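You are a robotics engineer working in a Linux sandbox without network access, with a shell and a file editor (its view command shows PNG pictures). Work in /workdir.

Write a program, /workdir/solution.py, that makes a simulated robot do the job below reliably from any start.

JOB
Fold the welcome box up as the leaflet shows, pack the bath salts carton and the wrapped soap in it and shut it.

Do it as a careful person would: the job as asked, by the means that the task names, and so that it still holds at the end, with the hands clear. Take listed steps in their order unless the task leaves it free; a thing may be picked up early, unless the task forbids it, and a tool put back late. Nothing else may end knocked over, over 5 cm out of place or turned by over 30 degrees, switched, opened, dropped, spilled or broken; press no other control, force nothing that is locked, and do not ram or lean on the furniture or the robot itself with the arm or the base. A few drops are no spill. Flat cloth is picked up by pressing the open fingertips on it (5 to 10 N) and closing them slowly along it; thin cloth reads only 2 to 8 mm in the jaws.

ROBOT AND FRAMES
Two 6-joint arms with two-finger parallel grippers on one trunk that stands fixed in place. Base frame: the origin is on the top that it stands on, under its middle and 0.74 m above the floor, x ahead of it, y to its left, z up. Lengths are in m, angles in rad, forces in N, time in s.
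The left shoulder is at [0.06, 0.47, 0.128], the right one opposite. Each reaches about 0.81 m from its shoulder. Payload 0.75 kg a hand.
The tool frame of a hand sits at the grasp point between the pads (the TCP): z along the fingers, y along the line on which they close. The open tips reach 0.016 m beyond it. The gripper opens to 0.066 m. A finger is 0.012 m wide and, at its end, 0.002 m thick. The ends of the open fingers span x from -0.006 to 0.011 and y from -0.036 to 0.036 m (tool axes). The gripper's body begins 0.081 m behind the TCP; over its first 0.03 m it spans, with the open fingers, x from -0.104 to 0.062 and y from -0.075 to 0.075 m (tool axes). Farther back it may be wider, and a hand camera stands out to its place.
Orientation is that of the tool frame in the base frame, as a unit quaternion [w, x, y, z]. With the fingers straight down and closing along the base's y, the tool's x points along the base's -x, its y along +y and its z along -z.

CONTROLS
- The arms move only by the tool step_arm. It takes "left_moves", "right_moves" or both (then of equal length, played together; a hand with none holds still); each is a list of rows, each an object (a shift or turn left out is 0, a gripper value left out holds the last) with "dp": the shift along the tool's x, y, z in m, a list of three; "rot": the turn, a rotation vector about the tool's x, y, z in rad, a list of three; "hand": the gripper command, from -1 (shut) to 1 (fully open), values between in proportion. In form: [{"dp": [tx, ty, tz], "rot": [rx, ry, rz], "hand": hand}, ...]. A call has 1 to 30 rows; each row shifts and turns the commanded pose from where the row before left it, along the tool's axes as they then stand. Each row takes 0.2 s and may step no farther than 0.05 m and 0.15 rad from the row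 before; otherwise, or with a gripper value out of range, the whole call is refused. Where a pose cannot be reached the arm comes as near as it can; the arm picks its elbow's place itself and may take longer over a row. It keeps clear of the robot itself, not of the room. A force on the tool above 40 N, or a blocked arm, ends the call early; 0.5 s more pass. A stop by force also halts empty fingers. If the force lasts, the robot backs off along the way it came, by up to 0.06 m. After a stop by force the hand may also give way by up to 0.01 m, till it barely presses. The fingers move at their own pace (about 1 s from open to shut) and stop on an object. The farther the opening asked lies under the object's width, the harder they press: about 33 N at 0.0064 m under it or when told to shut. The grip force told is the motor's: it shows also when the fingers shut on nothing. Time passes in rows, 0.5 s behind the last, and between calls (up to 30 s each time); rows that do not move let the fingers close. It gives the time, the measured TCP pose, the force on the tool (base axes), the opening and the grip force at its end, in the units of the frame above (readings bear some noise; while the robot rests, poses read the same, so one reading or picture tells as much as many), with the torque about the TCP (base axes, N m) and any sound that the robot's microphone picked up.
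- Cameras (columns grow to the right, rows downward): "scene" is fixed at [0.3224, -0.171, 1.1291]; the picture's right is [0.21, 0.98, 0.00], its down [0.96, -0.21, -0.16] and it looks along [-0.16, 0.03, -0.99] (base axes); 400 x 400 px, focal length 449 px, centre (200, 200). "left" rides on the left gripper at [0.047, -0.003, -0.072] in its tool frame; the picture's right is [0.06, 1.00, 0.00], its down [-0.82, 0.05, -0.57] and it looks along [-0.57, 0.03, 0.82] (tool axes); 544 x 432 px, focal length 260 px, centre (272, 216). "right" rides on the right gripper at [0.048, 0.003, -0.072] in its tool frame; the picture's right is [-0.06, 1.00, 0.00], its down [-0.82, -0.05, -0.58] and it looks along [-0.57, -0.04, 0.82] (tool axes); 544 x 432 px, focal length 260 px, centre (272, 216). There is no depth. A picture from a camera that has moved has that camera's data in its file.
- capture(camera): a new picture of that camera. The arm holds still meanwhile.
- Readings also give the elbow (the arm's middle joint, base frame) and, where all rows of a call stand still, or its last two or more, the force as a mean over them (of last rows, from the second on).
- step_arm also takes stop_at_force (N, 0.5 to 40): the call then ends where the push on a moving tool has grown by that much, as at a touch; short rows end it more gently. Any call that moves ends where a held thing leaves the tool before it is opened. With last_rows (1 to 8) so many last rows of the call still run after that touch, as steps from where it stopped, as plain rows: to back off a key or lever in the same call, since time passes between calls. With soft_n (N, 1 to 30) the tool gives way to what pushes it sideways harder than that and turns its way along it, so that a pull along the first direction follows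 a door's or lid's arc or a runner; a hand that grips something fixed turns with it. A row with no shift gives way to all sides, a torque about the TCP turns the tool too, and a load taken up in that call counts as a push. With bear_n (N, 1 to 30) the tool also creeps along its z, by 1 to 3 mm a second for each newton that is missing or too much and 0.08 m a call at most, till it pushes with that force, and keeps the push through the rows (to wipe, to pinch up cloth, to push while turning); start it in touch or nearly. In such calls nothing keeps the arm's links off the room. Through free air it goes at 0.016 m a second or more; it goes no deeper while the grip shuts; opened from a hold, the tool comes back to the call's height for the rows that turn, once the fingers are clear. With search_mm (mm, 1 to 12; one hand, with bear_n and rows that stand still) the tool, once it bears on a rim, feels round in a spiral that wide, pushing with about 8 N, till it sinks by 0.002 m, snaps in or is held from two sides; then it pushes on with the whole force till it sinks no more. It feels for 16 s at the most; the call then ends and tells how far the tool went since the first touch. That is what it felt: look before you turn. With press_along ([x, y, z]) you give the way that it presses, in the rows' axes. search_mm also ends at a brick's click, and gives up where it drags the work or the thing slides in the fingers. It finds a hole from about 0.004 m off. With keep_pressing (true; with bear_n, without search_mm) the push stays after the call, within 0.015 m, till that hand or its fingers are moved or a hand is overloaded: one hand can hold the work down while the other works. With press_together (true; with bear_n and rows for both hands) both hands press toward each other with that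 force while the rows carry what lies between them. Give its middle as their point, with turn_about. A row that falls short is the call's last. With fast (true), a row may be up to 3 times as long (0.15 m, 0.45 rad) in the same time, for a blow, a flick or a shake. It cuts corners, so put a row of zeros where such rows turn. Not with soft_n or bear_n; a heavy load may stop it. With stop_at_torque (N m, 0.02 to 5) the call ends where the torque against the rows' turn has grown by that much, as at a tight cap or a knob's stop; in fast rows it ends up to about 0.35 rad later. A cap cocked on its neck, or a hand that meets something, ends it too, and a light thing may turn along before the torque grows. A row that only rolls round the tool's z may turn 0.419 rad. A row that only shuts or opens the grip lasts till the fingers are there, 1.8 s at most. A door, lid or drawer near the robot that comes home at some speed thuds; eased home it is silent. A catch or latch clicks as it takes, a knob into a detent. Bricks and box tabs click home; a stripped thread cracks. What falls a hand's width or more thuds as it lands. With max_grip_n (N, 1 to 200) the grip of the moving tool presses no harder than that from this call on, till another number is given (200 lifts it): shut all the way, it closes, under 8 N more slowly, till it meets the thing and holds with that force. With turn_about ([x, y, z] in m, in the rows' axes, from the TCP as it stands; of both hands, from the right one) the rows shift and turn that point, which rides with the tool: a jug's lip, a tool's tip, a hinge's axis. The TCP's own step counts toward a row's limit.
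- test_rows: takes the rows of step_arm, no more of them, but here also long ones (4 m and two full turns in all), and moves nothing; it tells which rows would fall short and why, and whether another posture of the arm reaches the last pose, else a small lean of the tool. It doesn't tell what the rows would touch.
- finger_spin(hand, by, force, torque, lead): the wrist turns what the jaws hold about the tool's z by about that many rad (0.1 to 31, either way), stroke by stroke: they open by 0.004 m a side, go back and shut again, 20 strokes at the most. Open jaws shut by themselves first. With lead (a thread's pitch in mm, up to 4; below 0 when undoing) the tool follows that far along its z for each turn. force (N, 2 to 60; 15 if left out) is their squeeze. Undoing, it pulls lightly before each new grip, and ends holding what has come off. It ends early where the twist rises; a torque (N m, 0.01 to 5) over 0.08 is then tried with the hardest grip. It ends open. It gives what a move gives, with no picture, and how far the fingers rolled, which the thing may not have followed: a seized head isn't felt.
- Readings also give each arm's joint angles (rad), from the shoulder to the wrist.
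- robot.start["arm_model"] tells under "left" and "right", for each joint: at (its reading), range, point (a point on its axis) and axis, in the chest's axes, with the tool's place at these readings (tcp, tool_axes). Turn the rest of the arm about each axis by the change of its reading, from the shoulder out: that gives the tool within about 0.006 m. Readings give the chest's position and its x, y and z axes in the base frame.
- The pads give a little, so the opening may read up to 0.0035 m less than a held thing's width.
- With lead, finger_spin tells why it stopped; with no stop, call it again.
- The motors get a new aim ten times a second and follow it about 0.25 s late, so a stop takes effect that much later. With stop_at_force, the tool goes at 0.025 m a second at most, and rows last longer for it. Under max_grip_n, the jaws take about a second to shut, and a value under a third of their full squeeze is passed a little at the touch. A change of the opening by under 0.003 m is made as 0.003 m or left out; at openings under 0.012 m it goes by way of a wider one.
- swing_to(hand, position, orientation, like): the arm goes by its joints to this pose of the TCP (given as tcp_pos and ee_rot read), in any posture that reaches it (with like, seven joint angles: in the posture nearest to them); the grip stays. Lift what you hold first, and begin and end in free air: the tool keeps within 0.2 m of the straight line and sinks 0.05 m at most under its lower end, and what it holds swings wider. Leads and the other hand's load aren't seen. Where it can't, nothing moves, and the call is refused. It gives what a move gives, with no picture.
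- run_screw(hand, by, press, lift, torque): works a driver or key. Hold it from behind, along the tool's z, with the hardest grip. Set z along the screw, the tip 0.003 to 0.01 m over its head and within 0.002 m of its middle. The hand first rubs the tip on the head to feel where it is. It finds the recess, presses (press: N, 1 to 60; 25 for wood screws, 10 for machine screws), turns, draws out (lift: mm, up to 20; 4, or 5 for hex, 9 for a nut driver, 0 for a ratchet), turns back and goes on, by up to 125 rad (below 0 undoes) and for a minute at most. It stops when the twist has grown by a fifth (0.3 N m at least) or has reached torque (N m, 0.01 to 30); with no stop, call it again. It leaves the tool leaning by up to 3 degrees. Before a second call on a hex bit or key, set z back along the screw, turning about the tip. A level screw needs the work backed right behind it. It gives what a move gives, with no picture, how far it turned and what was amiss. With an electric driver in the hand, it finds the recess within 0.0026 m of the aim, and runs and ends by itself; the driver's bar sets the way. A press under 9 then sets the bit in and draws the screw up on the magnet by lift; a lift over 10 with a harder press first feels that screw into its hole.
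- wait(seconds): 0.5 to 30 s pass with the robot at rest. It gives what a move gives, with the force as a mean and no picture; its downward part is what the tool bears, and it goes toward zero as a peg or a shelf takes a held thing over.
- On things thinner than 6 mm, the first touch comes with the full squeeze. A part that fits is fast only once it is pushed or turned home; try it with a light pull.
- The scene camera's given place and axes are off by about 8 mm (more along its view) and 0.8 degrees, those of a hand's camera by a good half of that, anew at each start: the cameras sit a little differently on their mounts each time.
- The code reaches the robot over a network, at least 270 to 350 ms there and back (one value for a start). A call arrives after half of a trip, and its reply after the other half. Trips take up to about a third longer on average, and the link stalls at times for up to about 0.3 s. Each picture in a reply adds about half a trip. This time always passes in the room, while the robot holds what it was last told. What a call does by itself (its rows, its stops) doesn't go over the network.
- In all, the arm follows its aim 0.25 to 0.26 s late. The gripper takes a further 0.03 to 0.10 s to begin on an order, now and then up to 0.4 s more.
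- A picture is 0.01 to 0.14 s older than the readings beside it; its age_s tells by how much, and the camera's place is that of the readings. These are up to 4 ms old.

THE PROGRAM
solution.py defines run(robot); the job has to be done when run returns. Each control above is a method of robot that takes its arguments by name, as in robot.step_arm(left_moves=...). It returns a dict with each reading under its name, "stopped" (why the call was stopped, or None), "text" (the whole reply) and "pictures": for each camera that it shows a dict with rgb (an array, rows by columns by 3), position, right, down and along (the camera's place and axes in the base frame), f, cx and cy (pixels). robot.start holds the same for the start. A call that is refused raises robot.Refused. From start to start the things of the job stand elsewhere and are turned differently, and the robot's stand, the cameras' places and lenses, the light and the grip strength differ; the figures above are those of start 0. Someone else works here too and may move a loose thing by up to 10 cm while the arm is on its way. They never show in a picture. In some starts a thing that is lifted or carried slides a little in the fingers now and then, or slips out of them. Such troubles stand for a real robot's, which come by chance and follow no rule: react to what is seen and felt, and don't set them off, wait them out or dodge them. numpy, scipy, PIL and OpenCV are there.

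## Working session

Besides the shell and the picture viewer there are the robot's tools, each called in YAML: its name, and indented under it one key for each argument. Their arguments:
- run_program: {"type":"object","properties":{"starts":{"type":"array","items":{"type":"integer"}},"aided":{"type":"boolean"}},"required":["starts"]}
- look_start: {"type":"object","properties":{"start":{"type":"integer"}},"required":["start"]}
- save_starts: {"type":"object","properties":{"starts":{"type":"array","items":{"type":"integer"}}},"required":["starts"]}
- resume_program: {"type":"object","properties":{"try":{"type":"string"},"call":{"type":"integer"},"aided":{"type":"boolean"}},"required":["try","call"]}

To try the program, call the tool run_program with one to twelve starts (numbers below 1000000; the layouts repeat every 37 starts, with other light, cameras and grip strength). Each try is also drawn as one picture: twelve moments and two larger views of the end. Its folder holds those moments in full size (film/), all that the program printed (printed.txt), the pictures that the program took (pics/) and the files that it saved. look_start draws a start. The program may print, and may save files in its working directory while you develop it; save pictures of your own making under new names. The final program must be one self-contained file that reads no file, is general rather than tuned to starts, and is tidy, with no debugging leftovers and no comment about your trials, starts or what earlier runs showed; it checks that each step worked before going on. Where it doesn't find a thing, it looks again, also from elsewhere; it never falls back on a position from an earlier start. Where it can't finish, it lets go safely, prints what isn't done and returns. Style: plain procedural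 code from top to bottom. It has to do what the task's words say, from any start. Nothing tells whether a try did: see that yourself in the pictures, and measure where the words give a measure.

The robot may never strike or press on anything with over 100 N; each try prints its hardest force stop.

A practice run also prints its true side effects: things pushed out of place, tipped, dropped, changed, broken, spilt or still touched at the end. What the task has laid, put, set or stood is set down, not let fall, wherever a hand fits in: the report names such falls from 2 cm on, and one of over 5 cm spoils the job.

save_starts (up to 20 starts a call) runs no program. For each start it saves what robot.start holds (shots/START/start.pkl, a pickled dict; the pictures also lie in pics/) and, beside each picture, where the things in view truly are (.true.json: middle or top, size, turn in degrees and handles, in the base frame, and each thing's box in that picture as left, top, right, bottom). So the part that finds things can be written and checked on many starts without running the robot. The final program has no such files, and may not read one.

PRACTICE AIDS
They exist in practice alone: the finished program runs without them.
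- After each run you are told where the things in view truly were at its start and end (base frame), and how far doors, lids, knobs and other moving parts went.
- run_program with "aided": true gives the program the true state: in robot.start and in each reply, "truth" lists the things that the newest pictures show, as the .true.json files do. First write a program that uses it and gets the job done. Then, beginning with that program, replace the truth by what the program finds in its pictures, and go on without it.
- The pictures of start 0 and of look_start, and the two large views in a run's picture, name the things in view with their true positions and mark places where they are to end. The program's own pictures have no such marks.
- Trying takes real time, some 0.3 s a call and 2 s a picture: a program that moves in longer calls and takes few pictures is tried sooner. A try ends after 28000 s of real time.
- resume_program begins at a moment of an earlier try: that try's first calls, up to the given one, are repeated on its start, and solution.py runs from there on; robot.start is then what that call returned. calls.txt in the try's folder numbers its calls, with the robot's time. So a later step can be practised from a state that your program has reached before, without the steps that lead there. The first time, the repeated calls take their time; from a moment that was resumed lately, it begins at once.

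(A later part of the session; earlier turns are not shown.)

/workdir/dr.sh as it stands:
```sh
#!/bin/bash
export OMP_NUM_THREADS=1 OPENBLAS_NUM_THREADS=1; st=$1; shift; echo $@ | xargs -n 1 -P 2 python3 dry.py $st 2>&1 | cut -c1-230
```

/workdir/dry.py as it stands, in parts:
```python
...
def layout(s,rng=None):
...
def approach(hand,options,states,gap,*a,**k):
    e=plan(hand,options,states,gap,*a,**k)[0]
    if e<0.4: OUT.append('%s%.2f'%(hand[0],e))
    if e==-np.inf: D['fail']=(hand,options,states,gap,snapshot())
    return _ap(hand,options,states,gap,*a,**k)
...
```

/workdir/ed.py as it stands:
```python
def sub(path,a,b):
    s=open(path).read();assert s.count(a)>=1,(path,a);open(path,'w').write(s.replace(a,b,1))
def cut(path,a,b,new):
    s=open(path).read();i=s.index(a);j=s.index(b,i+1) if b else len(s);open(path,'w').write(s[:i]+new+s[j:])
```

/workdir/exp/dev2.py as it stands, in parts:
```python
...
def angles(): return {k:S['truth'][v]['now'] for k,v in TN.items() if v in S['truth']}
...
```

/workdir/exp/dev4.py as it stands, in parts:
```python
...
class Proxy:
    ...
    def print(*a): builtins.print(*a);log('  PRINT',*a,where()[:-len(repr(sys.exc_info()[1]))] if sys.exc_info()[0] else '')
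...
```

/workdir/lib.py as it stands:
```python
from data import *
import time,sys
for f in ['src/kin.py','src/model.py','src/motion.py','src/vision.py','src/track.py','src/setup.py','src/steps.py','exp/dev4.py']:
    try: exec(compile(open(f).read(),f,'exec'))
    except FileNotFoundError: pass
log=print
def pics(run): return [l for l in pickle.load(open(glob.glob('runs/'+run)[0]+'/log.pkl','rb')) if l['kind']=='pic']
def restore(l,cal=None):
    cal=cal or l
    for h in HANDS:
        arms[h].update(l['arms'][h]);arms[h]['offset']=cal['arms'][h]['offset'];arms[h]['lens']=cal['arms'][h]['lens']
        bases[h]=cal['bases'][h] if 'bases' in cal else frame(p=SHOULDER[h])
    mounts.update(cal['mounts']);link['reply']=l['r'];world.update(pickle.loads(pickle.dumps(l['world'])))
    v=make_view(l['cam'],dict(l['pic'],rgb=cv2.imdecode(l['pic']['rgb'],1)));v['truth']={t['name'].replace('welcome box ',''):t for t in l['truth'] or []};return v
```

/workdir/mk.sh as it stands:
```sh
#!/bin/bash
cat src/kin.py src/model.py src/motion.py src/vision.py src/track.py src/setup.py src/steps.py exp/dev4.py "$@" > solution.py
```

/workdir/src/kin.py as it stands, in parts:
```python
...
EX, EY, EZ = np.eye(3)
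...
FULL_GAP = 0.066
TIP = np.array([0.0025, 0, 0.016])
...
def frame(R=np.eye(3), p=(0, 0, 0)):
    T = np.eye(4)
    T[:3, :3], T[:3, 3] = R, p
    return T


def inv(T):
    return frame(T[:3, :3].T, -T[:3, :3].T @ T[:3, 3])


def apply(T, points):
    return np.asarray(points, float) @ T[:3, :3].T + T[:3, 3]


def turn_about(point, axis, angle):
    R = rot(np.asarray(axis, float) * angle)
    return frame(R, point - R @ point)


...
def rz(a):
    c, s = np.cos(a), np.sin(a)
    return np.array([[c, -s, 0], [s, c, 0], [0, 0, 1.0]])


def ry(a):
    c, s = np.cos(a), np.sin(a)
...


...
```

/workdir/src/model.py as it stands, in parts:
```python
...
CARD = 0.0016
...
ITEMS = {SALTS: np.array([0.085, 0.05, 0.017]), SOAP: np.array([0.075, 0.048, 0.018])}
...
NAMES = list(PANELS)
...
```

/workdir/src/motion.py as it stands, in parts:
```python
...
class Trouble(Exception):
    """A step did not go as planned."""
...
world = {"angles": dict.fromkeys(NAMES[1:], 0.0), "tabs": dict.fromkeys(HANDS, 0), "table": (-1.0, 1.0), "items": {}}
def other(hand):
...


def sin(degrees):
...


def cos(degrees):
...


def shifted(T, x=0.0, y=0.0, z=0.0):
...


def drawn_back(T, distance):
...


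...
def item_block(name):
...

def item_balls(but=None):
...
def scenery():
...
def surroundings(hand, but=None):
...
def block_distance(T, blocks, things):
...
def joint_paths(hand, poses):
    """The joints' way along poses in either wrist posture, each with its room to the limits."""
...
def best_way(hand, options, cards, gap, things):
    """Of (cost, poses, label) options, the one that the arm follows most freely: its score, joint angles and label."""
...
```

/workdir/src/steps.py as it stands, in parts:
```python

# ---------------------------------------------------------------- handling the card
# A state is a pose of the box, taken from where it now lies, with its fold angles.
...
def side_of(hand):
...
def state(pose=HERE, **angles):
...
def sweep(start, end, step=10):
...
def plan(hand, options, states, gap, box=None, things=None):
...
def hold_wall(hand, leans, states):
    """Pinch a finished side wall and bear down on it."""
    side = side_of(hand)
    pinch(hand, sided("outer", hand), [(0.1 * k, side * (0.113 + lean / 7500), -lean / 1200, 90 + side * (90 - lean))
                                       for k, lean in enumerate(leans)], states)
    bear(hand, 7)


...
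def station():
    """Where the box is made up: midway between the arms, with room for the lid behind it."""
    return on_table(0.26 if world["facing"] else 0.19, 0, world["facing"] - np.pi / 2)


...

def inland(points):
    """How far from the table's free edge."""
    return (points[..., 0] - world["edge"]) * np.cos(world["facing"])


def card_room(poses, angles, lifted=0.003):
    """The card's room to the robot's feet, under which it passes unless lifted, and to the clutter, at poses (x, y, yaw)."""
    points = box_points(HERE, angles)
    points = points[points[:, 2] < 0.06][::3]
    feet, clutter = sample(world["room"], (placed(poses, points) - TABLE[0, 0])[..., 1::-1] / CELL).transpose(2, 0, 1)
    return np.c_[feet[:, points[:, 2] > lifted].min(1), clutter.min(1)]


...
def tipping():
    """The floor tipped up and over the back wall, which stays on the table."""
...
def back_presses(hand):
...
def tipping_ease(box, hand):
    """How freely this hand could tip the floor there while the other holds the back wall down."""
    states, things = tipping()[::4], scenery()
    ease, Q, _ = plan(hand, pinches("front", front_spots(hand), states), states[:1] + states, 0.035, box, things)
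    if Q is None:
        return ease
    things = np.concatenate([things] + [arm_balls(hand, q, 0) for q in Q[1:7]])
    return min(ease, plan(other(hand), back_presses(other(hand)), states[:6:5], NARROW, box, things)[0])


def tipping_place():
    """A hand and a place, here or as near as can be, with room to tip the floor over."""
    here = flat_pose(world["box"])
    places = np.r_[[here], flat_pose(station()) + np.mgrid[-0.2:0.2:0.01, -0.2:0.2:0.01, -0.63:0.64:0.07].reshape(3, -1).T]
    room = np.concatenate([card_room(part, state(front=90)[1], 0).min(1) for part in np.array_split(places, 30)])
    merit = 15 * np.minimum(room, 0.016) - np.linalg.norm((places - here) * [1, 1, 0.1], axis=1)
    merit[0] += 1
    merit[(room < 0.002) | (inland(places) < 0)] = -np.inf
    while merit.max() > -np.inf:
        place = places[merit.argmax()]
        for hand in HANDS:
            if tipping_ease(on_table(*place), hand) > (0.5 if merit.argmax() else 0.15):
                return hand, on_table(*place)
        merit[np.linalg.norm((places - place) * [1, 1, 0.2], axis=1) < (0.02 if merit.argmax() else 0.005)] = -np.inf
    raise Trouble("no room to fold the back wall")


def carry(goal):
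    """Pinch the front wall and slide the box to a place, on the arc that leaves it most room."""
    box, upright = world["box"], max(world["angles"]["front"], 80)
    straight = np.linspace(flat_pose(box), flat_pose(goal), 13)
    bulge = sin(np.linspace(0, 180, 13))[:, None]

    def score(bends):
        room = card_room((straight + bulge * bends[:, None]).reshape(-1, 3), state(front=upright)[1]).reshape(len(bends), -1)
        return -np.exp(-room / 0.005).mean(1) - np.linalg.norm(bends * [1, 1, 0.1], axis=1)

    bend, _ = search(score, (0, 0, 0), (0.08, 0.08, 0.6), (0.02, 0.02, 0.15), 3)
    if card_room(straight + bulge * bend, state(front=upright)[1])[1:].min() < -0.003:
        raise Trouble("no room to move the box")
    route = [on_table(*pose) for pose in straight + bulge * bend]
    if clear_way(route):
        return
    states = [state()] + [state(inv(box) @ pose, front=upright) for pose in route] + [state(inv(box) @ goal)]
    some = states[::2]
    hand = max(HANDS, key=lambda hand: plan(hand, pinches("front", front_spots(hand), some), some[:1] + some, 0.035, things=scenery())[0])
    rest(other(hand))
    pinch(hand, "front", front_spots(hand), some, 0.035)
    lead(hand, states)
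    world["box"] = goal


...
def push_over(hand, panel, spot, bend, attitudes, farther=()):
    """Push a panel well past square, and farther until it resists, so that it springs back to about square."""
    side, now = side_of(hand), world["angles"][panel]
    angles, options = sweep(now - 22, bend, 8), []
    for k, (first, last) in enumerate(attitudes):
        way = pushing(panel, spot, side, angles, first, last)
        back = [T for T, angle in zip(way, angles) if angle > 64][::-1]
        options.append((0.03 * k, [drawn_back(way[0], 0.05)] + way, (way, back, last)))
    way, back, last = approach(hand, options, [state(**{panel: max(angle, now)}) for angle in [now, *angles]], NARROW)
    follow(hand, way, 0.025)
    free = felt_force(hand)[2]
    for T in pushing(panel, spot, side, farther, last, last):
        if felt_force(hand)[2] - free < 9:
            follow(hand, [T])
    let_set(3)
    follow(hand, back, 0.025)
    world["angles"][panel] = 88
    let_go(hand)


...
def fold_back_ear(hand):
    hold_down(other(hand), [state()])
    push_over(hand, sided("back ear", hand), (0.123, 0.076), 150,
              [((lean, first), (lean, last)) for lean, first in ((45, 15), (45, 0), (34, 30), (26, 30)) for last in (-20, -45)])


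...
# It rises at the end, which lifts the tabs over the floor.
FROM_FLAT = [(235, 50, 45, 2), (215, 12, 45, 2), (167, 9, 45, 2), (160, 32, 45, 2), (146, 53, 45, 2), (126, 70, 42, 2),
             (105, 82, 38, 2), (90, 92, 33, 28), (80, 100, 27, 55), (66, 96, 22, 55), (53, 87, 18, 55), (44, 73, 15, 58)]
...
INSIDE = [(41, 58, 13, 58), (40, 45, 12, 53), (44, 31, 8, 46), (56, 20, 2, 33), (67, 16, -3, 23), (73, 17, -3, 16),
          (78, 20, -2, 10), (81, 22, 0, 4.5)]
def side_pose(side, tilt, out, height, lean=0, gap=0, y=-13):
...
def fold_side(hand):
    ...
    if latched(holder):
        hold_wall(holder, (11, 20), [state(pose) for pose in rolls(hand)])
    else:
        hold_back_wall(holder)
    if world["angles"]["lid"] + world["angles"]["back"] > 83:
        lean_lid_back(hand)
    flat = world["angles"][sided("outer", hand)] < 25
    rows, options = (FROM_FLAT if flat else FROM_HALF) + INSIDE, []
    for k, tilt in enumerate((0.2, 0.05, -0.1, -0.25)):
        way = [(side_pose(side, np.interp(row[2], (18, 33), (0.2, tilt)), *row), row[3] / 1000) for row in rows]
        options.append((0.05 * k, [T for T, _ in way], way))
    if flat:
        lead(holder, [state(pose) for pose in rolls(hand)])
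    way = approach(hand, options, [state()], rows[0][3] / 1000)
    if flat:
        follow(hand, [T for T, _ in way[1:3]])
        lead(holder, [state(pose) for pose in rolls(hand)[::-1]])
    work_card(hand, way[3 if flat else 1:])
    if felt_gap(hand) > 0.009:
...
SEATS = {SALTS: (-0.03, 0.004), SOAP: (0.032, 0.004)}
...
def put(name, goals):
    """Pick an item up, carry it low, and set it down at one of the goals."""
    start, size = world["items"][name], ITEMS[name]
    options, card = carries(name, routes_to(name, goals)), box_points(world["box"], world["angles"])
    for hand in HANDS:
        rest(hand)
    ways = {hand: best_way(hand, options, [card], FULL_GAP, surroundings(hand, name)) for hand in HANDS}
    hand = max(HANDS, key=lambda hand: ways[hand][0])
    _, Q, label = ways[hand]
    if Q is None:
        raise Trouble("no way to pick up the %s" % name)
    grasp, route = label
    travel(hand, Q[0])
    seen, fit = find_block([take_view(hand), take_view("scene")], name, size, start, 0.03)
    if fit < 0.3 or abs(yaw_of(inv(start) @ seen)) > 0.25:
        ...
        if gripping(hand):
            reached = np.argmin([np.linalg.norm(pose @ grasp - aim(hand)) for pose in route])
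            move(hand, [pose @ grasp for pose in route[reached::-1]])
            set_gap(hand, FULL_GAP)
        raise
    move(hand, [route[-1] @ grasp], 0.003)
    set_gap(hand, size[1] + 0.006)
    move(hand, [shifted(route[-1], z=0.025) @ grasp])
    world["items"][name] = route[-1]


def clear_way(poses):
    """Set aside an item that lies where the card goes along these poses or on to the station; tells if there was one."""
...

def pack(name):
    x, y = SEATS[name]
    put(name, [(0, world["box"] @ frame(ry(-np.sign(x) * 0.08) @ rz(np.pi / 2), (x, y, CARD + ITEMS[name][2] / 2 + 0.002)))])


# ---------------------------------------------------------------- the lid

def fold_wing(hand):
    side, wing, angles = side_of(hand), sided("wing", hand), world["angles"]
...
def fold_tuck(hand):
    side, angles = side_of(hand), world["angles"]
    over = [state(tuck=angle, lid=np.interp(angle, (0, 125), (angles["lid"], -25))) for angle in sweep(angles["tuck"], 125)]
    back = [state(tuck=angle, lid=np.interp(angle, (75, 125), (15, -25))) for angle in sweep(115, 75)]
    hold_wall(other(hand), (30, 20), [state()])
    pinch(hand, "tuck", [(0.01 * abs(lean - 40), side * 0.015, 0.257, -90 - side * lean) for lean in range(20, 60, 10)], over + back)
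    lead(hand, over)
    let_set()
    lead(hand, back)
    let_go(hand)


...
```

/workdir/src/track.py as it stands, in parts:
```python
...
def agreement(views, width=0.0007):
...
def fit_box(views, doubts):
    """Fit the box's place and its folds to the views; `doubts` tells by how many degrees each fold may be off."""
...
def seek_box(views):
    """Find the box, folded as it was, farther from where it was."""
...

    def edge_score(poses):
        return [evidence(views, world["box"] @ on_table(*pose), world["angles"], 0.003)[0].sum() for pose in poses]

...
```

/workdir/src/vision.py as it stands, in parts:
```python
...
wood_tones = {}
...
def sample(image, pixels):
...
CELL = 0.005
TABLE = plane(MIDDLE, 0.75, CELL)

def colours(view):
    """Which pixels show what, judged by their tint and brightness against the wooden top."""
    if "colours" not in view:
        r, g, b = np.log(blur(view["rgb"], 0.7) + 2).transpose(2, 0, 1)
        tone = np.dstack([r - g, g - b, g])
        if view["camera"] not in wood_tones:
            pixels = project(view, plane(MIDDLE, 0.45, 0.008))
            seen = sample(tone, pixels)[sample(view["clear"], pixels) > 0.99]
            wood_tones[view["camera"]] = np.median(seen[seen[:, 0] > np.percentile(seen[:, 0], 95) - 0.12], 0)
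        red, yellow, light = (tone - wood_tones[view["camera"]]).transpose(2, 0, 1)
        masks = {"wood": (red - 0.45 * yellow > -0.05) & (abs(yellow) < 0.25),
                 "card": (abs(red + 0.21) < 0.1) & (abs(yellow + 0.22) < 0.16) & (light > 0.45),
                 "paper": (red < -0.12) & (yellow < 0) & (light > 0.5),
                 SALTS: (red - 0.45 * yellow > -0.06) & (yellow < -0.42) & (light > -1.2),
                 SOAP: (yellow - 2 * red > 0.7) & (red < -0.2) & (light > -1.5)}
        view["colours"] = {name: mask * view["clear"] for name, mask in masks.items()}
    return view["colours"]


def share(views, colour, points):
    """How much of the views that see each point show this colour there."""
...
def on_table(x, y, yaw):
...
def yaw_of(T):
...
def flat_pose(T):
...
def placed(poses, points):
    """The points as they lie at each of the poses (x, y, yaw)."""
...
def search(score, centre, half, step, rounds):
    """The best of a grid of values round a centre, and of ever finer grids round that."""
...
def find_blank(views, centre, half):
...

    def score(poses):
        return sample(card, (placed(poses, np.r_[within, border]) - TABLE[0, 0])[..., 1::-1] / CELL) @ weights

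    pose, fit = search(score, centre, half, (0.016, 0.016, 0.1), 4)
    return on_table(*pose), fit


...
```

```bash
cd /workdir && cat > d4.py <<'E'
__name__='x';exec(open('dry.py').read())
layout(1);world['box']=on_table(0.19,0,-np.pi/2);h='left';side=side_of(h)
for tilt in (0.45,0.2,-0.1):
  for flip in (1,-1):
    P=[world['box']@side_pose(side,np.interp(r[2],(18,33),(0.2,tilt)),*r)@frame(rz(np.pi*(flip<0))) for r in FROM_FLAT+INSIDE]
    for Q,room in joint_paths(h,P): print(tilt,flip,'%.2f'%room,Q[[0,1,2,4,6,9,14,19]][:,3:].T.round(1).tolist())
E
python3 d4.py;  python3 d2.py "VERB=1;test(1,0.19,['be','T','SF'])"
```

```text
0.45 1 -0.16 [[2.2, 2.6, 2.5, 2.1, 1.2, 0.3, 0.2, 0.2], [0.3, 0.6, 0.6, 0.4, 0.4, 0.6, 0.8, 1.0], [-0.4, -1.0, -0.9, -0.5, 0.5, 1.5, 1.6, 1.6]]
0.45 1 -1.73 [[-1.0, -0.5, -0.6, -1.0, -2.0, -2.8, -2.9, -2.9], [-0.3, -0.6, -0.6, -0.4, -0.4, -0.6, -0.8, -1.0], [2.7, 2.2, 2.2, 2.7, 3.7, 4.6, 4.7, 4.8]]
0.45 -1 -1.73 [[2.2, 2.6, 2.5, 2.1, 1.2, 0.3, 0.2, 0.2], [0.3, 0.6, 0.6, 0.4, 0.4, 0.6, 0.8, 1.0], [2.7, 2.2, 2.2, 2.7, 3.7, 4.6, 4.7, 4.8]]
0.45 -1 -0.16 [[-1.0, -0.5, -0.6, -1.0, -2.0, -2.8, -2.9, -2.9], [-0.3, -0.6, -0.6, -0.4, -0.4, -0.6, -0.8, -1.0], [-0.4, -1.0, -0.9, -0.5, 0.5, 1.5, 1.6, 1.6]]
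0.2 1 -0.69 [[-1.6, -2.5, -2.8, -2.5, -3.1, -3.0, -2.9, -2.9], [0.3, 0.4, 0.4, 0.1, -0.2, -0.6, -0.8, -1.0], [-2.6, -1.7, -1.6, -1.9, -1.4, -1.5, -1.5, -1.5]]
0.2 1 -0.14 [[1.5, 0.6, 0.3, 0.6, 0.0, 0.2, 0.2, 0.2], [-0.3, -0.4, -0.4, -0.1, 0.2, 0.6, 0.8, 1.0], [0.6, 1.4, 1.6, 1.2, 1.8, 1.7, 1.6, 1.6]]
0.2 -1 -0.69 [[-1.6, -2.5, -2.8, -2.5, -3.1, -3.0, -2.9, -2.9], [0.3, 0.4, 0.4, 0.1, -0.2, -0.6, -0.8, -1.0], [0.6, 1.4, 1.6, 1.2, 1.8, 1.7, 1.6, 1.6]]
0.2 -1 -0.14 [[1.5, 0.6, 0.3, 0.6, 0.0, 0.2, 0.2, 0.2], [-0.3, -0.4, -0.4, -0.1, 0.2, 0.6, 0.8, 1.0], [-2.6, -1.7, -1.6, -1.9, -1.4, -1.5, -1.5, -1.5]]
-0.1 1 -1.63 [[-1.2, -1.6, -1.7, -1.4, -0.9, 0.0, 0.2, 0.2], [0.8, 0.7, 0.6, 0.5, 0.5, 0.7, 0.8, 1.0], [-2.7, -2.3, -2.4, -2.8, -3.5, -4.5, -4.7, -4.7]]
-0.1 1 -0.33 [[1.9, 1.6, 1.4, 1.7, 2.3, 3.2, 3.4, 3.4], [-0.8, -0.7, -0.6, -0.5, -0.5, -0.7, -0.8, -1.0], [0.5, 0.8, 0.8, 0.4, -0.3, -1.3, -1.5, -1.5]]
-0.1 -1 0.08 [[-1.2, -1.6, -1.7, -1.4, -0.9, 0.0, 0.2, 0.2], [0.8, 0.7, 0.6, 0.5, 0.5, 0.7, 0.8, 1.0], [0.5, 0.8, 0.8, 0.4, -0.3, -1.3, -1.5, -1.5]]
-0.1 -1 -1.63 [[1.9, 1.6, 1.4, 1.7, 2.3, 3.2, 3.4, 3.4], [-0.8, -0.7, -0.6, -0.5, -0.5, -0.7, -0.8, -1.0], [-2.7, -2.3, -2.4, -2.8, -3.5, -4.5, -4.7, -4.7]]
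    opt 4 room 0.04 things 24@1 card 9@13 [-1.2  0.1  2.  -0.9  0.2  0.2] [-0.7  0.3  2.3 -0.1  1.   1.9]
    opt 4 room 0.04 things 24@1 card 9@13 [-1.2  0.1  2.   2.2 -1.  -3. ] [-0.7  0.3  2.3  3.  -0.2 -1.2]
    opt 7 room 0.24 things 25@1 card 2@1 [-1.3  0.1  1.9 -0.6  0.4 -0.8] [-0.8  0.3  2.2  0.4  1.   1.7]
    opt 5 room 0.02 things 24@1 card 10@1 [-1.3  0.   2.  -0.9  0.2 -1.1] [-0.7  0.3  2.3  0.7  1.   1.9]
    opt 5 room 0.20 things 2@20 card 4@14 [-1.8 -0.   1.6 -0.7  0.4 -1.1] [-0.8  0.4  2.3  2.4  1.3  0.8]
    opt 7 room -0.08 things 26@20 card 4@14 [-1.7 -0.1  1.7 -0.9  0.1 -1.3] [-0.8  0.3  2.4  2.6  1.2  1.1]
    opt 3 room 0.46 things -24@21 card 5@14 [-1.9  0.   1.3 -0.5  0.7 -1. ] [-0.9  0.4  2.1  2.1  1.4  0.7]
    opt 1 room 0.60 things -34@21 card 6@14 [-1.9  0.1  1.  -0.4  0.9 -0.9] [-0.9  0.5  2.   1.9  1.6  0.6]
1 0.19 SF 1.0 0.5 be 1.0 0.2 T 1.0 0.1
```

```bash
cd /workdir && python3 - <<'E'
from ed import *
f='src/steps.py'
sub(f,'[(235, 50, 45, 2), (215, 12, 45, 2), (167, 9, 45, 2)','[(235, 50, 45, 2), (215, 14, 45, 2), (168, 12, 45, 2)')
cut(f,'    for k, tilt in enumerate((0.2, 0.05','        options.append((0.05 * k, [T for T, _ in way], way))','''    for k, (tilt, roll) in enumerate(((0.2, 0), (-0.1, 1.2), (-0.2, 1.3))):
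        way = [(side_pose(side, np.interp(lean, (18, 33), (0.2, tilt)), out, height, lean, gap)
                @ turn_about(TIP, side * EZ, np.interp(out, (117, 165), (0, roll))), gap / 1000) for out, height, lean, gap in rows]
''')
sub(f,'''[((lean, first), (lean, last)) for lean, first in ((45, 15), (45, 0), (34, 30), (26, 30)) for last in (-20, -45)])''','''[(first, last) for first in ((45, 15), (36, 30)) for last in ((45, -20), (45, -45), (28, -30), (24, -45))])''')
sub(f,'''    over = [state(tuck=angle, lid=np.interp(angle, (0, 125), (angles["lid"], -25))) for angle in sweep(angles["tuck"], 125)]
    back = [state(tuck=angle, lid=np.interp(angle, (75, 125), (15, -25))) for angle in sweep(115, 75)]''','''    over = [state(tuck=angle, lid=np.interp(angle, (60, 123), (angles["lid"], -29))) for angle in sweep(angles["tuck"], 123)]
    back = [state(tuck=angle, lid=np.interp(angle, (75, 123), (-3, -29))) for angle in sweep(115, 75)]''')
E
python3 d2.py "[test(s,x) for s in (1,20) for x in (0.17,0.19,0.21)];test(12,0.26)"
```

```text
1 0.17 SF 1.0 0.4 fe 1.0 1.0 be 1.0 0.6 S1 1.0 1.0 0.4 S2 1.0 0.4 w 1.0 1.0 T 1.0 0.2 q 1.0 1.0 L 1.0 0.7
1 0.19 SF 1.0 0.5 fe 1.0 1.0 be 1.0 0.6 S1 1.0 1.0 0.5 S2 1.0 0.5 w 1.0 1.0 T 1.0 0.2 q 1.0 1.0 L 1.0 1.0
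1 0.21 SF 1.0 0.4 fe 1.0 1.0 be 1.0 0.6 S1 1.0 1.0 0.4 S2 1.0 0.4 w 1.0 1.0 T 1.0 0.2 q 1.0 1.0 L 1.0 1.0
20 0.17 SF 1.0 0.4 fe 1.0 1.0 be 1.0 0.6 S1 1.0 1.0 0.4 S2 1.0 0.4 w 1.0 1.0 T 1.0 0.2 q 1.0 1.0 L 1.0 0.7
20 0.19 SF 1.0 0.5 fe 1.0 1.0 be 1.0 0.3 S1 1.0 1.0 0.5 S2 1.0 0.5 w 1.0 1.0 T 1.0 0.2 q 1.0 1.0 L 1.0 1.0
20 0.21 SF 1.0 0.4 fe 1.0 1.0 be 1.0 -inf X S1 1.0 1.0 0.4 S2 1.0 0.4 w 1.0 1.0 T 1.0 0.2 q 1.0 1.0 L 1.0 1.0
12 0.26 SF 1.0 1.0 fe 1.0 1.0 be 1.0 -inf X S1 1.0 1.0 1.0 S2 1.0 1.0 w 1.0 1.0 T 1.0 0.9 q 1.0 1.0 L 1.0 1.0
```

```bash
cd /workdir && python3 d2.py "VERB=1;test(1,0.19,['T','S2']);test(12,0.26,['be']);test(20,0.21,['be'])"
```

```text
    opt 5 room 0.23 things 3@14 card 9@14 [-1.7 -0.   1.6 -0.7  0.4 -1.1] [-0.8  0.3  2.3  2.3  1.1  0.8]
    opt 7 room -0.05 things 30@14 card 6@14 [-1.5 -0.1  1.7 -0.9  0.2 -1.3] [-0.8  0.3  2.4  2.6  1.1  1.1]
    opt 3 room 0.50 things -16@14 card 15@14 [-1.7  0.   1.3 -0.5  0.7 -1. ] [-0.9  0.4  2.1  2.1  1.3  0.7]
    opt 1 room 0.60 things -17@14 card 16@14 [-1.7  0.1  1.  -0.4  1.  -0.9] [-0.9  0.5  2.   1.9  1.6  0.6]
1 0.19 S2 1.0 0.5 T 1.0 0.2
    opt 0 room -0.06 things 23@1 card 11@23 [-1.2 -0.2  2.1 -2.9  0.1  2. ] [-0.9  0.3  2.7 -1.2  0.7  3. ]
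    opt 0 room -0.06 things 23@1 card 11@23 [-1.2 -0.2  2.1  0.3 -0.7 -1.2] [-0.9  0.3  2.7  1.9 -0.1 -0.2]
    opt 1 room -0.06 things 23@1 card 16@1 [-1.2 -0.2  1.8 -2.9  0.1  2. ] [-0.8  0.4  2.7 -1.   1.   3. ]
    opt 1 room -0.06 things 23@1 card 16@1 [-1.2 -0.2  1.8  0.3 -1.  -1.1] [-0.8  0.4  2.7  2.2 -0.1 -0.2]
12 0.26 be 1.0 -inf X
    opt 2 room 0.09 things -6@1 card 16@1 [-1.2  0.1  2.  -1.2  0.3 -0.2] [-0.5  0.3  2.3  0.1  0.9  2.1]
    opt 3 room 0.06 things -6@1 card 16@1 [-1.2  0.1  1.9 -1.3  0.3 -0.7] [-0.5  0.3  2.3  0.3  0.9  2.1]
    opt 0 room -0.09 things -6@1 card 11@23 [-1.1  0.1  2.1 -2.2  0.1  2. ] [-0.5  0.3  2.4 -1.1  0.9  2.3]
    opt 0 room -0.09 things -6@1 card 11@23 [-1.1  0.1  2.1  0.9 -0.9 -1.1] [-0.5  0.3  2.4  2.1 -0.1 -0.8]
20 0.21 be 1.0 -inf X
```

```bash
cd /workdir && python3 - <<'E'
from ed import *
f='src/steps.py'
sub(f,'''[(first, last) for first in ((45, 15), (36, 30)) for last in ((45, -20), (45, -45), (28, -30), (24, -45))])''','''[(first, last) for first in ((45, 0), (45, -15), (36, 30), (32, 12)) for last in ((45, -20), (45, -45), (26, -35))])''')
sub(f,'0.257, -90 - side * lean) for lean in range(20, 60, 10)]','0.257, -90 - side * lean) for lean in range(30, 55, 5)]')
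sub(f,'options.append((0.03 * k, [drawn_back(way[0], 0.05)] + way, (way, back, last)))','options.append((0.02 * k, [drawn_back(way[0], 0.05)] + way, (way, back, last)))')
E
python3 d2.py "[test(s,x,['be','T']) for s in (1,20) for x in (0.17,0.19,0.21)];[test(12,x,['be','T']) for x in (0.24,0.26,0.28)]"; time ./dr.sh - $(seq 0 36) | sed -e 's/SF fe be fe be S S P P w w T/../' > /tmp/dry.txt; grep -c FAIL /tmp/dry.txt; sed -E 's/ [lr]-?0\.[0-9]+//g; s/SF fe be fe be S S P P w w T q q L/OK/' /tmp/dry.txt | cut -c1-170
```

```text
1 0.17 be 1.0 0.8 T 1.0 0.5
1 0.19 be 1.0 0.9 T 1.0 0.4
1 0.21 be 1.0 0.9 T 1.0 0.3
20 0.17 be 1.0 0.8 T 1.0 0.5
20 0.19 be 1.0 0.9 T 1.0 0.4
20 0.21 be 1.0 0.1 T 1.0 0.3
12 0.24 be 1.0 1.0 T 1.0 0.9
12 0.26 be 1.0 1.0 T 1.0 0.9
12 0.28 be 1.0 1.0 T 1.0 0.9
37
0 RF(37,-3,121) RF FB C(26,0,90) SF fe be fe be S S P P FAIL pack put: no way to pick up the wrapped soap | 642s cpu 6
1 RF[b 1,19] RF[w 32,22] RF(-2,-21,-110) RF FB(7,-15,-118) FB C(19,0,-90) SF fe be fe be S S P P FAIL pack put: no way to pick up the wrapped soap | 757s cpu 11
2 RF[b 32,22] RF[w 24,32] RF(-8,-19,-58) RF FB(8,-14,-114) FB C(19,0,-90) SF fe be fe be S S P P FAIL pack put: no way to pick up the wrapped soap | 857s cpu 13
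3 RF[b 27,30] RF[w 2,21] RF(-2,-22,-115) RF FB(7,-15,-118) FB C(19,0,-90) SF fe be fe be S S P P FAIL pack put: no way to pick up the wrapped soap | 766s cpu 12
4 RF[w 0,-19] RF(38,23,103) RF FB C(26,0,90) SF fe be fe be S S P P FAIL pack put: no way to pick up the wrapped soap | 655s cpu 7
5 RF[b 34,24] RF[w 28,33] RF(-1,-23,-105) RF FB(7,-15,-118) FB C(19,0,-90) SF fe be fe be S S P P FAIL pack put: no way to pick up the wrapped soap | 839s cpu 12
6 RF[w 35,36] RF(-4,-19,-76) RF FB(8,-14,-114) FB C(19,0,-90) SF fe be fe be S S P P FAIL pack put: no way to pick up the wrapped soap | 785s cpu 11
7 RF[b 14,-25] RF[w -2,-19] RF(34,14,110) RF FB C(26,0,90) SF fe be fe be S S P P FAIL pack put: no way to pick up the wrapped soap | 686s cpu 9
8 RF[b 4,26] RF[w 32,22] RF(-7,-20,-61) RF FB(8,-14,-114) FB C(19,0,-90) SF fe be fe be S S P P FAIL pack put: no way to pick up the wrapped soap | 817s cpu 13
9 RF[b 26,-32] RF[w -1,-19] RF(38,2,90) RF FB C(26,0,90) SF fe be fe be S S P P FAIL pack put: no way to pick up the wrapped soap | 681s cpu 11
10 RF[b 5,22] RF[w 33,23] RF(-3,-21,-127) RF FB(8,-14,-118) FB C(19,0,-90) SF fe be fe be S S P P FAIL pack put: no way to pick up the wrapped soap | 760s cpu 12
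11 RF[b 25,30] RF[w 35,37] RF(-1,-22,-118) RF FB(7,-15,-118) FB C(19,0,-90) SF fe be fe be S S P P FAIL pack put: no way to pick up the wrapped soap | 778s cpu 12
12 RF[w 2,-21] RF(32,3,98) RF FB(34,5,98) FB C(26,0,90) SF fe be fe be S S P P FAIL pack put: no way to pick up the wrapped soap | 685s cpu 10
    opt 0 room -0.25 things 34@1 card 25@1 [-1.5 -0.   0.2  0.2  1.1 -2.9] [-1.   1.2  2.1  0.7  2.3 -1.8]
    opt 1 room -0.25 things 34@1 card 23@1 [-1.5 -0.   0.2  0.2  1.1  0.3] [-1.   1.2  2.1  0.7  2.3  1.4]
    opt 2 room -0.25 things 35@1 card 35@1 [-1.5 -0.2  0.2  0.   0.9 -2.8] [-0.9  1.2  2.2  0.6  2.2 -1.8]
    opt 3 room -0.25 things 35@1 card 33@1 [-1.5 -0.2  0.2  0.   0.9  0.4] [-0.9  1.2  2.1  0.6  2.2  1.3]
13 RF[b 22,-32] RF[w -1,-24] RF(33,2,56) RF FB l-inf FAIL fold_back pinch approach approach: no room for the left hand | 114s cpu 5
    opt 13 room -0.05 things 47@1 card 21@2 [-1.4 -0.1  0.7 -0.8  0.2 -0.2] [-0.7  1.   2.2  0.8  1.5  1.4]
    opt 0 room -0.25 things 22@10 card 16@1 [-1.6  0.6  0.2 -0.   1.6 -3.1] [-1.   1.2  1.2  0.6  2.3 -2.3]
    opt 1 room -0.25 things 22@10 card 13@1 [-1.6  0.6  0.2 -0.   1.6  0.1] [-1.   1.3  1.2  0.6  2.3  0.9]
    opt 2 room -0.25 things 21@10 card 29@1 [-1.6  0.4  0.2 -0.2  1.4 -3.1] [-0.9  1.2  1.4  0.6  2.2 -2.3]
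15 RF(32,-6,79) RF FB l-inf FAIL fold_back pinch approach approach: no room for the left hand | 74s cpu 3
14 RF[b 32,27] RF[w 29,39] RF(-6,-18,-65) RF FB(8,-14,-114) FB C(19,0,-90) SF fe be fe be S S P P FAIL pack put: no way to pick up the wrapped soap | 814s cpu 12
16 RF[b -0,-19] RF(31,10,111) RF FB(33,10,110) FB C(26,0,90) SF fe be fe be S S P P FAIL pack put: no way to pick up the wrapped soap | 678s cpu 7
17 RF[b 13,-26] RF[w -1,-18] RF(30,16,77) RF FB C(26,0,90) SF fe be fe be S S P P FAIL pack put: no way to pick up the wrapped soap | 683s cpu 12
18 RF[b 1,20] RF[w 33,23] RF(-2,-21,-96) RF FB(7,-15,-118) FB C(19,0,-90) SF fe be fe be S S P P FAIL pack put: no way to pick up the wrapped soap | 830s cpu 12
19 RF[b 24,-32] RF[w 12,-22] RF(37,17,119) RF FB C(26,0,90) SF fe be fe be S S P P FAIL pack put: no way to pick up the wrapped soap | 681s cpu 10
20 RF[w 32,24] RF(-1,-21,-125) RF FB(8,-14,-118) FB C(19,0,-90) SF fe be fe be S S P P FAIL pack put: no way to pick up the wrapped soap | 729s cpu 11
21 RF[b 21,31] RF[w 33,24] RF(-1,-22,-119) RF FB(7,-15,-118) FB C(19,0,-90) SF fe be fe be S S P P FAIL pack put: no way to pick up the wrapped soap | 764s cpu 12
22 RF[b 33,22] RF(-2,-21,-124) RF FB(7,-15,-118) FB C(19,0,-90) SF fe be fe be S S P P FAIL pack put: no way to pick up the wrapped soap | 746s cpu 10
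23 RF[w -3,-19] RF(37,2,119) RF FB C(26,0,90) SF fe be fe be S S P P FAIL pack put: no way to pick up the wrapped soap | 661s cpu 6
24 RF[b 32,22] RF[w 25,31] RF(-2,-20,-89) RF FB(7,-15,-118) FB C(19,0,-90) SF fe be fe be S S P P FAIL pack put: no way to pick up the wrapped soap | 821s cpu 12
25 RF[b 1,25] RF[w 24,32] RF(-6,-20,-59) RF FB(8,-14,-114) FB C(19,0,-90) SF fe be fe be S S P P FAIL pack put: no way to pick up the wrapped soap | 785s cpu 12
26 RF[b 22,33] RF[w 32,24] RF(-3,-21,-85) RF FB(8,-14,-114) FB C(19,0,-90) SF fe be fe be S S P P FAIL pack put: no way to pick up the wrapped soap | 820s cpu 12
27 RF[b 34,23] RF[w 30,34] RF(-8,-19,-58) RF FB(8,-14,-114) FB C(19,0,-90) SF fe be fe be S S P P FAIL pack put: no way to pick up the wrapped soap | 861s cpu 13
28 RF[b 2,23] RF[w 32,23] RF(-2,-22,-95) RF FB(7,-15,-114) FB C(19,0,-90) SF fe be fe be S S P P FAIL pack put: no way to pick up the wrapped soap | 840s cpu 13
30 RF[b 6,23] RF[w 28,29] RF(-5,-21,-124) RF FB FAIL fold_back carry: no room to move the box | 146s cpu 6
29 RF[b 1,17] RF[w 30,29] RF(-1,-24,-108) RF FB(7,-15,-118) FB C(19,0,-90) SF fe be fe be S S P P FAIL pack put: no way to pick up the wrapped soap | 838s cpu 12
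32 RF[b 4,21] RF[w 32,24] RF(-1,-20,-111) RF FB(7,-15,-118) FB C(19,0,-90) SF fe be fe be S S P P FAIL pack put: no way to pick up the wrapped soap | 775s cpu 12
31 RF[b 34,23] RF[w 24,31] RF(-2,-21,-89) RF FB(7,-15,-118) FB C(19,0,-90) SF fe be fe be S S P P FAIL pack put: no way to pick up the wrapped soap | 840s cpu 13
34 RF(29,3,76) RF FB(31,3,70) FB C(26,0,90) SF fe be fe be S S P P FAIL pack put: no way to pick up the wrapped soap | 649s cpu 8
33 RF[b 1,18] RF[w 34,24] RF(-2,-21,-113) RF FB(7,-15,-118) FB C(19,0,-90) SF fe be fe be S S P P FAIL pack put: no way to pick up the wrapped soap | 767s cpu 11
35 RF[w 22,31] RF(-1,-20,-87) RF FB(8,-14,-114) FB C(19,0,-90) SF fe be fe be S S P P FAIL pack put: no way to pick up the wrapped soap | 738s cpu 10
36 RF[b 35,30] RF[w 22,32] RF(-4,-19,-73) RF FB(8,-14,-114) FB C(19,0,-90) SF fe be fe be S S P P FAIL pack put: no way to pick up the wrapped soap | 815s cpu 12
real	3m27.831s
user	6m29.868s
sys	0m11.533s
```

```bash
cd /workdir && python3 - <<'E'
from ed import *
f='src/steps.py'
sub(f,'best_way(hand, options, [card], FULL_GAP, surroundings(hand, name))','best_way(hand, options, [card], size[1], surroundings(hand, name))')
cut(f,'def pack(name):','# -------','''def pack(name):
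    """Lay an item at its own end of the box, or at the other end if that is the free one."""
    x, y = SEATS[name]
    seats = [world["box"] @ frame(ry(-np.sign(at) * 0.08) @ rz(np.pi / 2), (at, y, CARD + ITEMS[name][2] / 2 + 0.002)) for at in (x, -x)]
    put(name, [(0, max(seats, key=lambda seat: min(block_distance(seat, item_block(name), item_balls(name)), 0.008)))])


''')
sub(f,'''    world["items"][name] = route[-1]
''','''    world["items"][name] = shifted(on_table(*flat_pose(route[-1])), z=size[2] / 2)
''')
sub(f,'''for k, lean in enumerate(leans)], states)''','''for k, lean in enumerate(leans)], states, 0.032)''')
sub(f,'''    states, things = tipping()[::4], scenery()''','''    states, things = [state()] + tipping()[::4], scenery()''')
sub(f,'''for q in Q[1:7]])
    return min(ease, plan(other(hand), back_presses(other(hand)), states[:6:5],''','''for q in Q[2:8]])
    return min(ease, plan(other(hand), back_presses(other(hand)), states[1:7:5],''')
sub(f,'def tipping_place():','''def route_to(goal):
    """The arc to a place (x, y, yaw) that leaves the box most room, or None where there is too little."""
    straight, angles = np.linspace(flat_pose(world["box"]), goal, 13), state(front=85)[1]
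    bulge = sin(np.linspace(0, 180, 13))[:, None]

    def score(bends):
        room = card_room((straight + bulge * bends[:, None]).reshape(-1, 3), angles).reshape(len(bends), -1)
        return -np.exp(-room / 0.005).mean(1) - np.linalg.norm(bends * [1, 1, 0.1], axis=1)

    route = straight + bulge * search(score, (0, 0, 0), (0.08, 0.08, 0.6), (0.02, 0.02, 0.15), 3)[0]
    room = card_room(route, angles).min(1)
    return [on_table(*pose) for pose in route] if room.min() > min(room[0], 0) - 0.003 else None


def tipping_place():''')
sub(f,'''(0.5 if merit.argmax() else 0.15):''','''(0.5 if merit.argmax() else 0.15) and route_to(place):''')
cut(f,'''    """Pinch the front wall and slide the box to a place''','    if clear_way(route):','''    """Pinch the front wall and slide the box to a place."""
    box, upright, route = world["box"], max(world["angles"]["front"], 85), route_to(flat_pose(goal))
    if not route:
        raise Trouble("no room to move the box")
''')
sub('dry.py',"    if e<0.4:","    if e<-0.2:")
E
time ./dr.sh - 30 13 15 0 1 20 | sed -E 's/SF fe be fe be S S P P w w T q q L/OK/' | cut -c1-170
```

```text
    opt 2 room -0.01 things 5@1 card 21@23 [ 0.7  0.   2.  -0.3  0.2 -2.2] [1.2 0.2 2.4 1.6 0.6 0.5]
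    opt 11 room 0.18 things -1@1 card 14@1 [ 0.7  0.1  2.  -0.3  0.4 -1.6] [1.2 0.2 2.3 0.8 0.8 0.5]
    opt 4 room -0.04 things 24@1 card 19@23 [ 0.8 -0.   2.2 -1.5 -0.4 -1.2] [ 1.4  0.2  2.5  1.6 -0.2  1.1]
    opt 1 room -0.07 things 5@1 card 19@23 [ 0.7  0.   2.2 -1.8 -0.6 -1.2] [ 1.4  0.2  2.5  1.6 -0.1  1.1]
30 RF[b 6,23] RF[w 28,29] RF(-5,-21,-124) RF FB(5,-15,-118) FB C(19,0,-90) SF fe be fe be r-inf FAIL fold_back_ear push_over approach approach: no room for the right hand
13 RF[b 22,-32] RF[w -1,-24] RF(33,2,56) RF FB C(26,0,90) OK | 1045s cpu 11
0 RF(37,-3,121) RF FB C(26,0,90) OK | 1015s cpu 8
15 RF(32,-6,79) RF FB C(26,0,90) OK | 1008s cpu 9
1 RF[b 1,19] RF[w 32,22] RF(-2,-21,-110) RF FB(7,-15,-118) FB C(19,0,-90) OK | 1152s cpu 14
20 RF[w 32,24] RF(-1,-21,-125) RF FB(8,-14,-118) FB C(19,0,-90) OK | 1119s cpu 13
real	0m35.328s
user	1m6.095s
sys	0m2.478s
```

```bash
cd /workdir && python3 - <<'E'
from ed import *
f='src/steps.py'
sub(f,'''    return on_table(0.26 if world["facing"] else 0.19, 0, world["facing"] - np.pi / 2)''','''    ahead = world["clutter"][abs(world["clutter"][:, 1]) < 0.25, 0].min(initial=1.0)
    return on_table(0.26 if world["facing"] else np.clip(ahead - 0.18, 0.16, 0.19), 0, world["facing"] - np.pi / 2)''')
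E
./dr.sh - 30 | cut -c1-170
cat > ts1.py <<'E'
exec(open('lib.py').read())
def looks(run):
    L=pickle.load(open(glob.glob('runs/'+run+'*')[0]+'/log.pkl','rb'));P=[]
    for l in L:
        if l['kind']=='pic': P.append(l)
        if l['kind']=='step' and len(P)>2 and P[-1]['cam']=='scene':
            wood_tones.update(l['wood']);V=[restore(p) for p in P[-3:]];world.update(pickle.loads(pickle.dumps(l['world'])));yield l,V
if __name__=='__main__':
  rng=np.random.default_rng(0)
  for run in sys.argv[1:]:
    for l,V in looks(run):
        B,A=world['box'],dict(world['angles']);s='%-10s %.2f'%(l['tag'][:10],agreement(V));doubts=dict.fromkeys(NAMES[1:],15)
        for size,seek in (((0.008,0.008,0.06),0),((0.016,0.016,0.1),0),((0.08,0.08,0.5),1)):
            world['box']=B@on_table(*rng.choice([-1,1],3)*size);world['angles']=dict(A);t=time.time();a0=agreement(V)
            if seek: seek_box(V)
            fit_box(V,doubts);E=inv(B)@world['box'];s+=' | %.2f>%.2f (%.0f,%.0f,%.0f) %.0f %.0fs'%(a0,agreement(V),*E[:2,3]*1000,np.degrees(yaw_of(E)),max(abs(world['angles'][k]-A[k]) for k in A if k[:3] not in('rim','inn')),time.time()-t)
        print(s)
E
OMP_NUM_THREADS=1 python3 ts1.py 056_start12 > /tmp/a.txt & OMP_NUM_THREADS=1 python3 ts1.py 058 059 > /tmp/b.txt; wait; head -11 /tmp/a.txt; sed -n '1,6p;9,10p' /tmp/b.txt
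```

```text
    opt 5 room 0.42 things -7@12 card 28@10 [-1.7  0.1  1.5 -0.3  0.6 -0.6] [-1.1  0.3  1.9  0.9  1.2  0.5]
    opt 4 room 0.63 things -19@12 card 37@10 [-1.7  0.2  1.3 -0.2  0.8 -0.5] [-1.2  0.3  1.7  0.8  1.4  0.4]
    opt 3 room 0.55 things -31@12 card 46@10 [-1.7  0.3  1.  -0.2  1.  -0.4] [-1.2  0.4  1.6  0.7  1.6  0.4]
30 RF[b 3,23] RF[w 31,23] RF(-5,-21,-124) RF FB(5,-15,-118) FB C(16,0,-90) SF fe be fe be S S P P w w T q q L l-inf FAIL shut_lid approach approach: no room for the left 
front wall 0.38 | 0.04>0.56 (-6,2,-1) 11 2s | -0.01>0.56 (-6,2,-1) 11 1s | -0.02>0.56 (-7,3,-1) 11 6s
front wall 0.57 | 0.10>0.57 (-0,-0,-0) 1 2s | -0.09>0.57 (-0,0,0) 2 2s | -0.40>0.57 (-0,-0,0) 1 5s
back wall  0.57 | 0.04>0.57 (-1,-0,-0) 4 2s | -0.13>0.57 (0,0,0) 3 2s | -0.39>0.58 (-1,0,0) 1 6s
box betwee 0.54 | 0.04>0.54 (-0,-0,0) 1 2s | -0.08>0.53 (0,-1,0) 2 2s | -0.20>0.54 (-0,0,0) 1 6s
front      0.53 | 0.10>0.52 (-0,1,-0) 2 2s | -0.12>0.52 (-0,0,-0) 2 2s | -0.20>0.53 (-0,-0,-0) 1 6s
front ear+ 0.54 | 0.12>0.53 (-1,0,-0) 2 2s | -0.09>0.54 (-0,0,-0) 3 2s | -0.33>0.54 (-0,0,-0) 1 6s
back ear+  0.54 | 0.06>0.53 (-0,0,-0) 5 2s | -0.05>0.46 (1,1,0) 8 2s | -0.45>0.54 (1,-1,0) 2 6s
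front ear- 0.55 | 0.12>0.54 (0,0,0) 2 2s | -0.06>0.41 (1,3,1) 12 2s | -0.35>0.55 (-0,-0,0) 2 6s
back ear-  0.55 | -0.06>0.54 (1,0,0) 1 2s | -0.24>0.55 (0,0,-0) 1 2s | -0.28>0.55 (0,-0,-0) 1 6s
side wall+ 0.56 | -0.06>0.56 (0,-0,-0) 2 2s | -0.09>0.49 (2,2,0) 6 2s | -0.44>0.56 (0,-0,-0) 0 6s
side wall+ 0.57 | 0.11>0.57 (0,0,0) 1 2s | -0.06>0.54 (-1,0,-0) 3 2s | -0.36>0.57 (0,0,-0) 0 6s
wrapped so 0.60 | 0.02>0.56 (-0,1,-0) 15 2s | -0.54>0.58 (-0,-0,-0) 14 2s | -0.87>0.08 (19,-253,5) 13 6s
wing creas 0.59 | 0.02>0.56 (-0,-0,-0) 14 2s | -0.29>0.53 (3,0,0) 9 2s | -0.81>0.57 (0,0,0) 14 6s
wing creas 0.57 | -0.03>0.55 (0,-0,0) 13 2s | -0.37>0.52 (1,1,0) 8 2s | -1.17>0.55 (0,-0,0) 15 6s
tuck       0.58 | 0.07>0.55 (-0,-0,-0) 15 2s | -0.56>0.52 (2,-0,0) 9 2s | -0.96>0.10 (110,-229,76) 6 6s
wing+      0.59 | -0.14>0.58 (0,0,-0) 14 2s | -0.53>0.56 (-1,-1,-0) 15 2s | -1.12>0.16 (33,-209,-79) 11 6s
wrapped so 0.60 | -0.07>0.57 (-0,-0,-0) 13 2s | -0.31>0.54 (0,3,-0) 13 2s | -0.61>0.08 (44,-182,8) 16 5s
lid shut   0.62 | -0.11>0.59 (0,-0,0) 15 2s | -0.59>0.60 (0,-0,0) 7 2s | -1.10>0.08 (100,-243,60) 18 6s
end        0.67 | -0.29>0.67 (-1,0,0) 10 2s | -0.66>0.66 (2,-0,-0) 8 2s | -1.97>0.67 (-1,0,-0) 8 6s
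```

```bash
cd /workdir && python3 - <<'E'
from ed import *
cut('src/track.py','    def score(poses):\n        places = apply(world["box"]','    def edge_score','''    def score(poses):
        places = apply(world["box"], placed(poses, points))
        free = (inland(places) > 0) & (room_at(places)[..., 1] > 0)
        return ((share(views[-1:], "anything", places) - 2 * share(views[-1:], "wood", places)) * free).mean(1)

''')
sub('src/vision.py','''        masks = {"wood":''','''        masks = {"anything": 1,
                 "wood":''')
cut('src/steps.py','def inland(points):','def card_room','')
sub('src/steps.py','''sample(world["room"], (placed(poses, points) - TABLE[0, 0])[..., 1::-1] / CELL).transpose''','''room_at(placed(poses, points)).transpose''')
sub('src/vision.py','def colours(view):','''def from_map(table_map, points):
    return sample(table_map, (points - TABLE[0, 0])[..., 1::-1] / CELL)


def inland(points):
    """How far from the table's free edge."""
    return (points[..., 0] - world["edge"]) * np.cos(world["facing"])


def colours(view):''')
sub('src/vision.py','sample(card, (placed(poses, np.r_[within, border]) - TABLE[0, 0])[..., 1::-1] / CELL)','from_map(card, placed(poses, np.r_[within, border]))')
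sub('src/steps.py','room_at(placed','from_map(world["room"], placed')
sub('src/track.py','room_at(places)','from_map(world["room"], places)')
E
python3 d2.py "[test(30,x) for x in (0.17,0.18,0.2,0.22)];[print(s,round(float((layout(s),station())[1][0,3]),3),end='; ') for s in (1,2,3,5,6,8,10,11,14,18,20,21,22,24,25,26,27,28,29,30,31,32,33,35,36)]" & OMP_NUM_THREADS=1 python3 ts1.py 058 059 | sed 's/|.*|//' ; wait
```

```text
30 0.17 SF 1.0 0.4 fe 1.0 1.0 be 1.0 0.8 S1 1.0 1.0 0.4 S2 1.0 0.4 w 1.0 1.0 T 1.0 0.5 q 1.0 1.0 L 1.0 0.7
30 0.18 SF 1.0 0.6 fe 1.0 1.0 be 1.0 0.8 S1 1.0 1.0 0.5 S2 1.0 0.6 w 1.0 1.0 T 1.0 0.5 q 1.0 1.0 L 1.0 1.0
30 0.2 SF 1.0 0.5 fe 1.0 1.0 be 1.0 0.9 S1 1.0 1.0 0.5 S2 1.0 0.5 w 1.0 1.0 T 1.0 0.4 q 1.0 1.0 L 1.0 1.0
30 0.22 SF 1.0 0.3 fe 1.0 1.0 be 1.0 0.9 S1 1.0 1.0 0.4 S2 1.0 0.4 w 1.0 1.0 T 1.0 0.3 q 1.0 1.0 L 1.0 1.0
1 0.19; 2 0.19; 3 0.19; 5 0.19; 6 0.19; 8 0.19; 10 0.19; 11 0.19; 14 0.189; 18 0.19; 20 0.178; 21 0.19; 22 0.19; 24 0.19; 25 0.19; 26 0.19; 27 0.19; 28 0.174; 29 0.168; 30 0.16; 31 0.184; 32 0.19; 33 0.19; 35 0.19; 36 0.19; wrapped so 0.60  -0.87>0.57 (-0,0,-0) 14 5s
wing creas 0.59  -0.81>0.57 (0,0,0) 14 6s
wing creas 0.57  -1.17>0.55 (0,-0,0) 15 5s
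tuck       0.58  -0.96>0.55 (0,-0,0) 14 5s
wing+      0.59  -1.12>0.58 (-0,0,-0) 15 6s
wrapped so 0.60  -0.61>0.58 (0,-0,-0) 14 5s
wrapped so 0.59  -1.07>0.57 (0,0,-0) 13 5s
wrapped so 0.61  -0.62>0.58 (-0,0,-0) 14 6s
lid shut   0.62  -1.10>0.60 (0,-0,0) 15 5s
end        0.67  -1.97>0.67 (-1,0,-0) 8 5s
```

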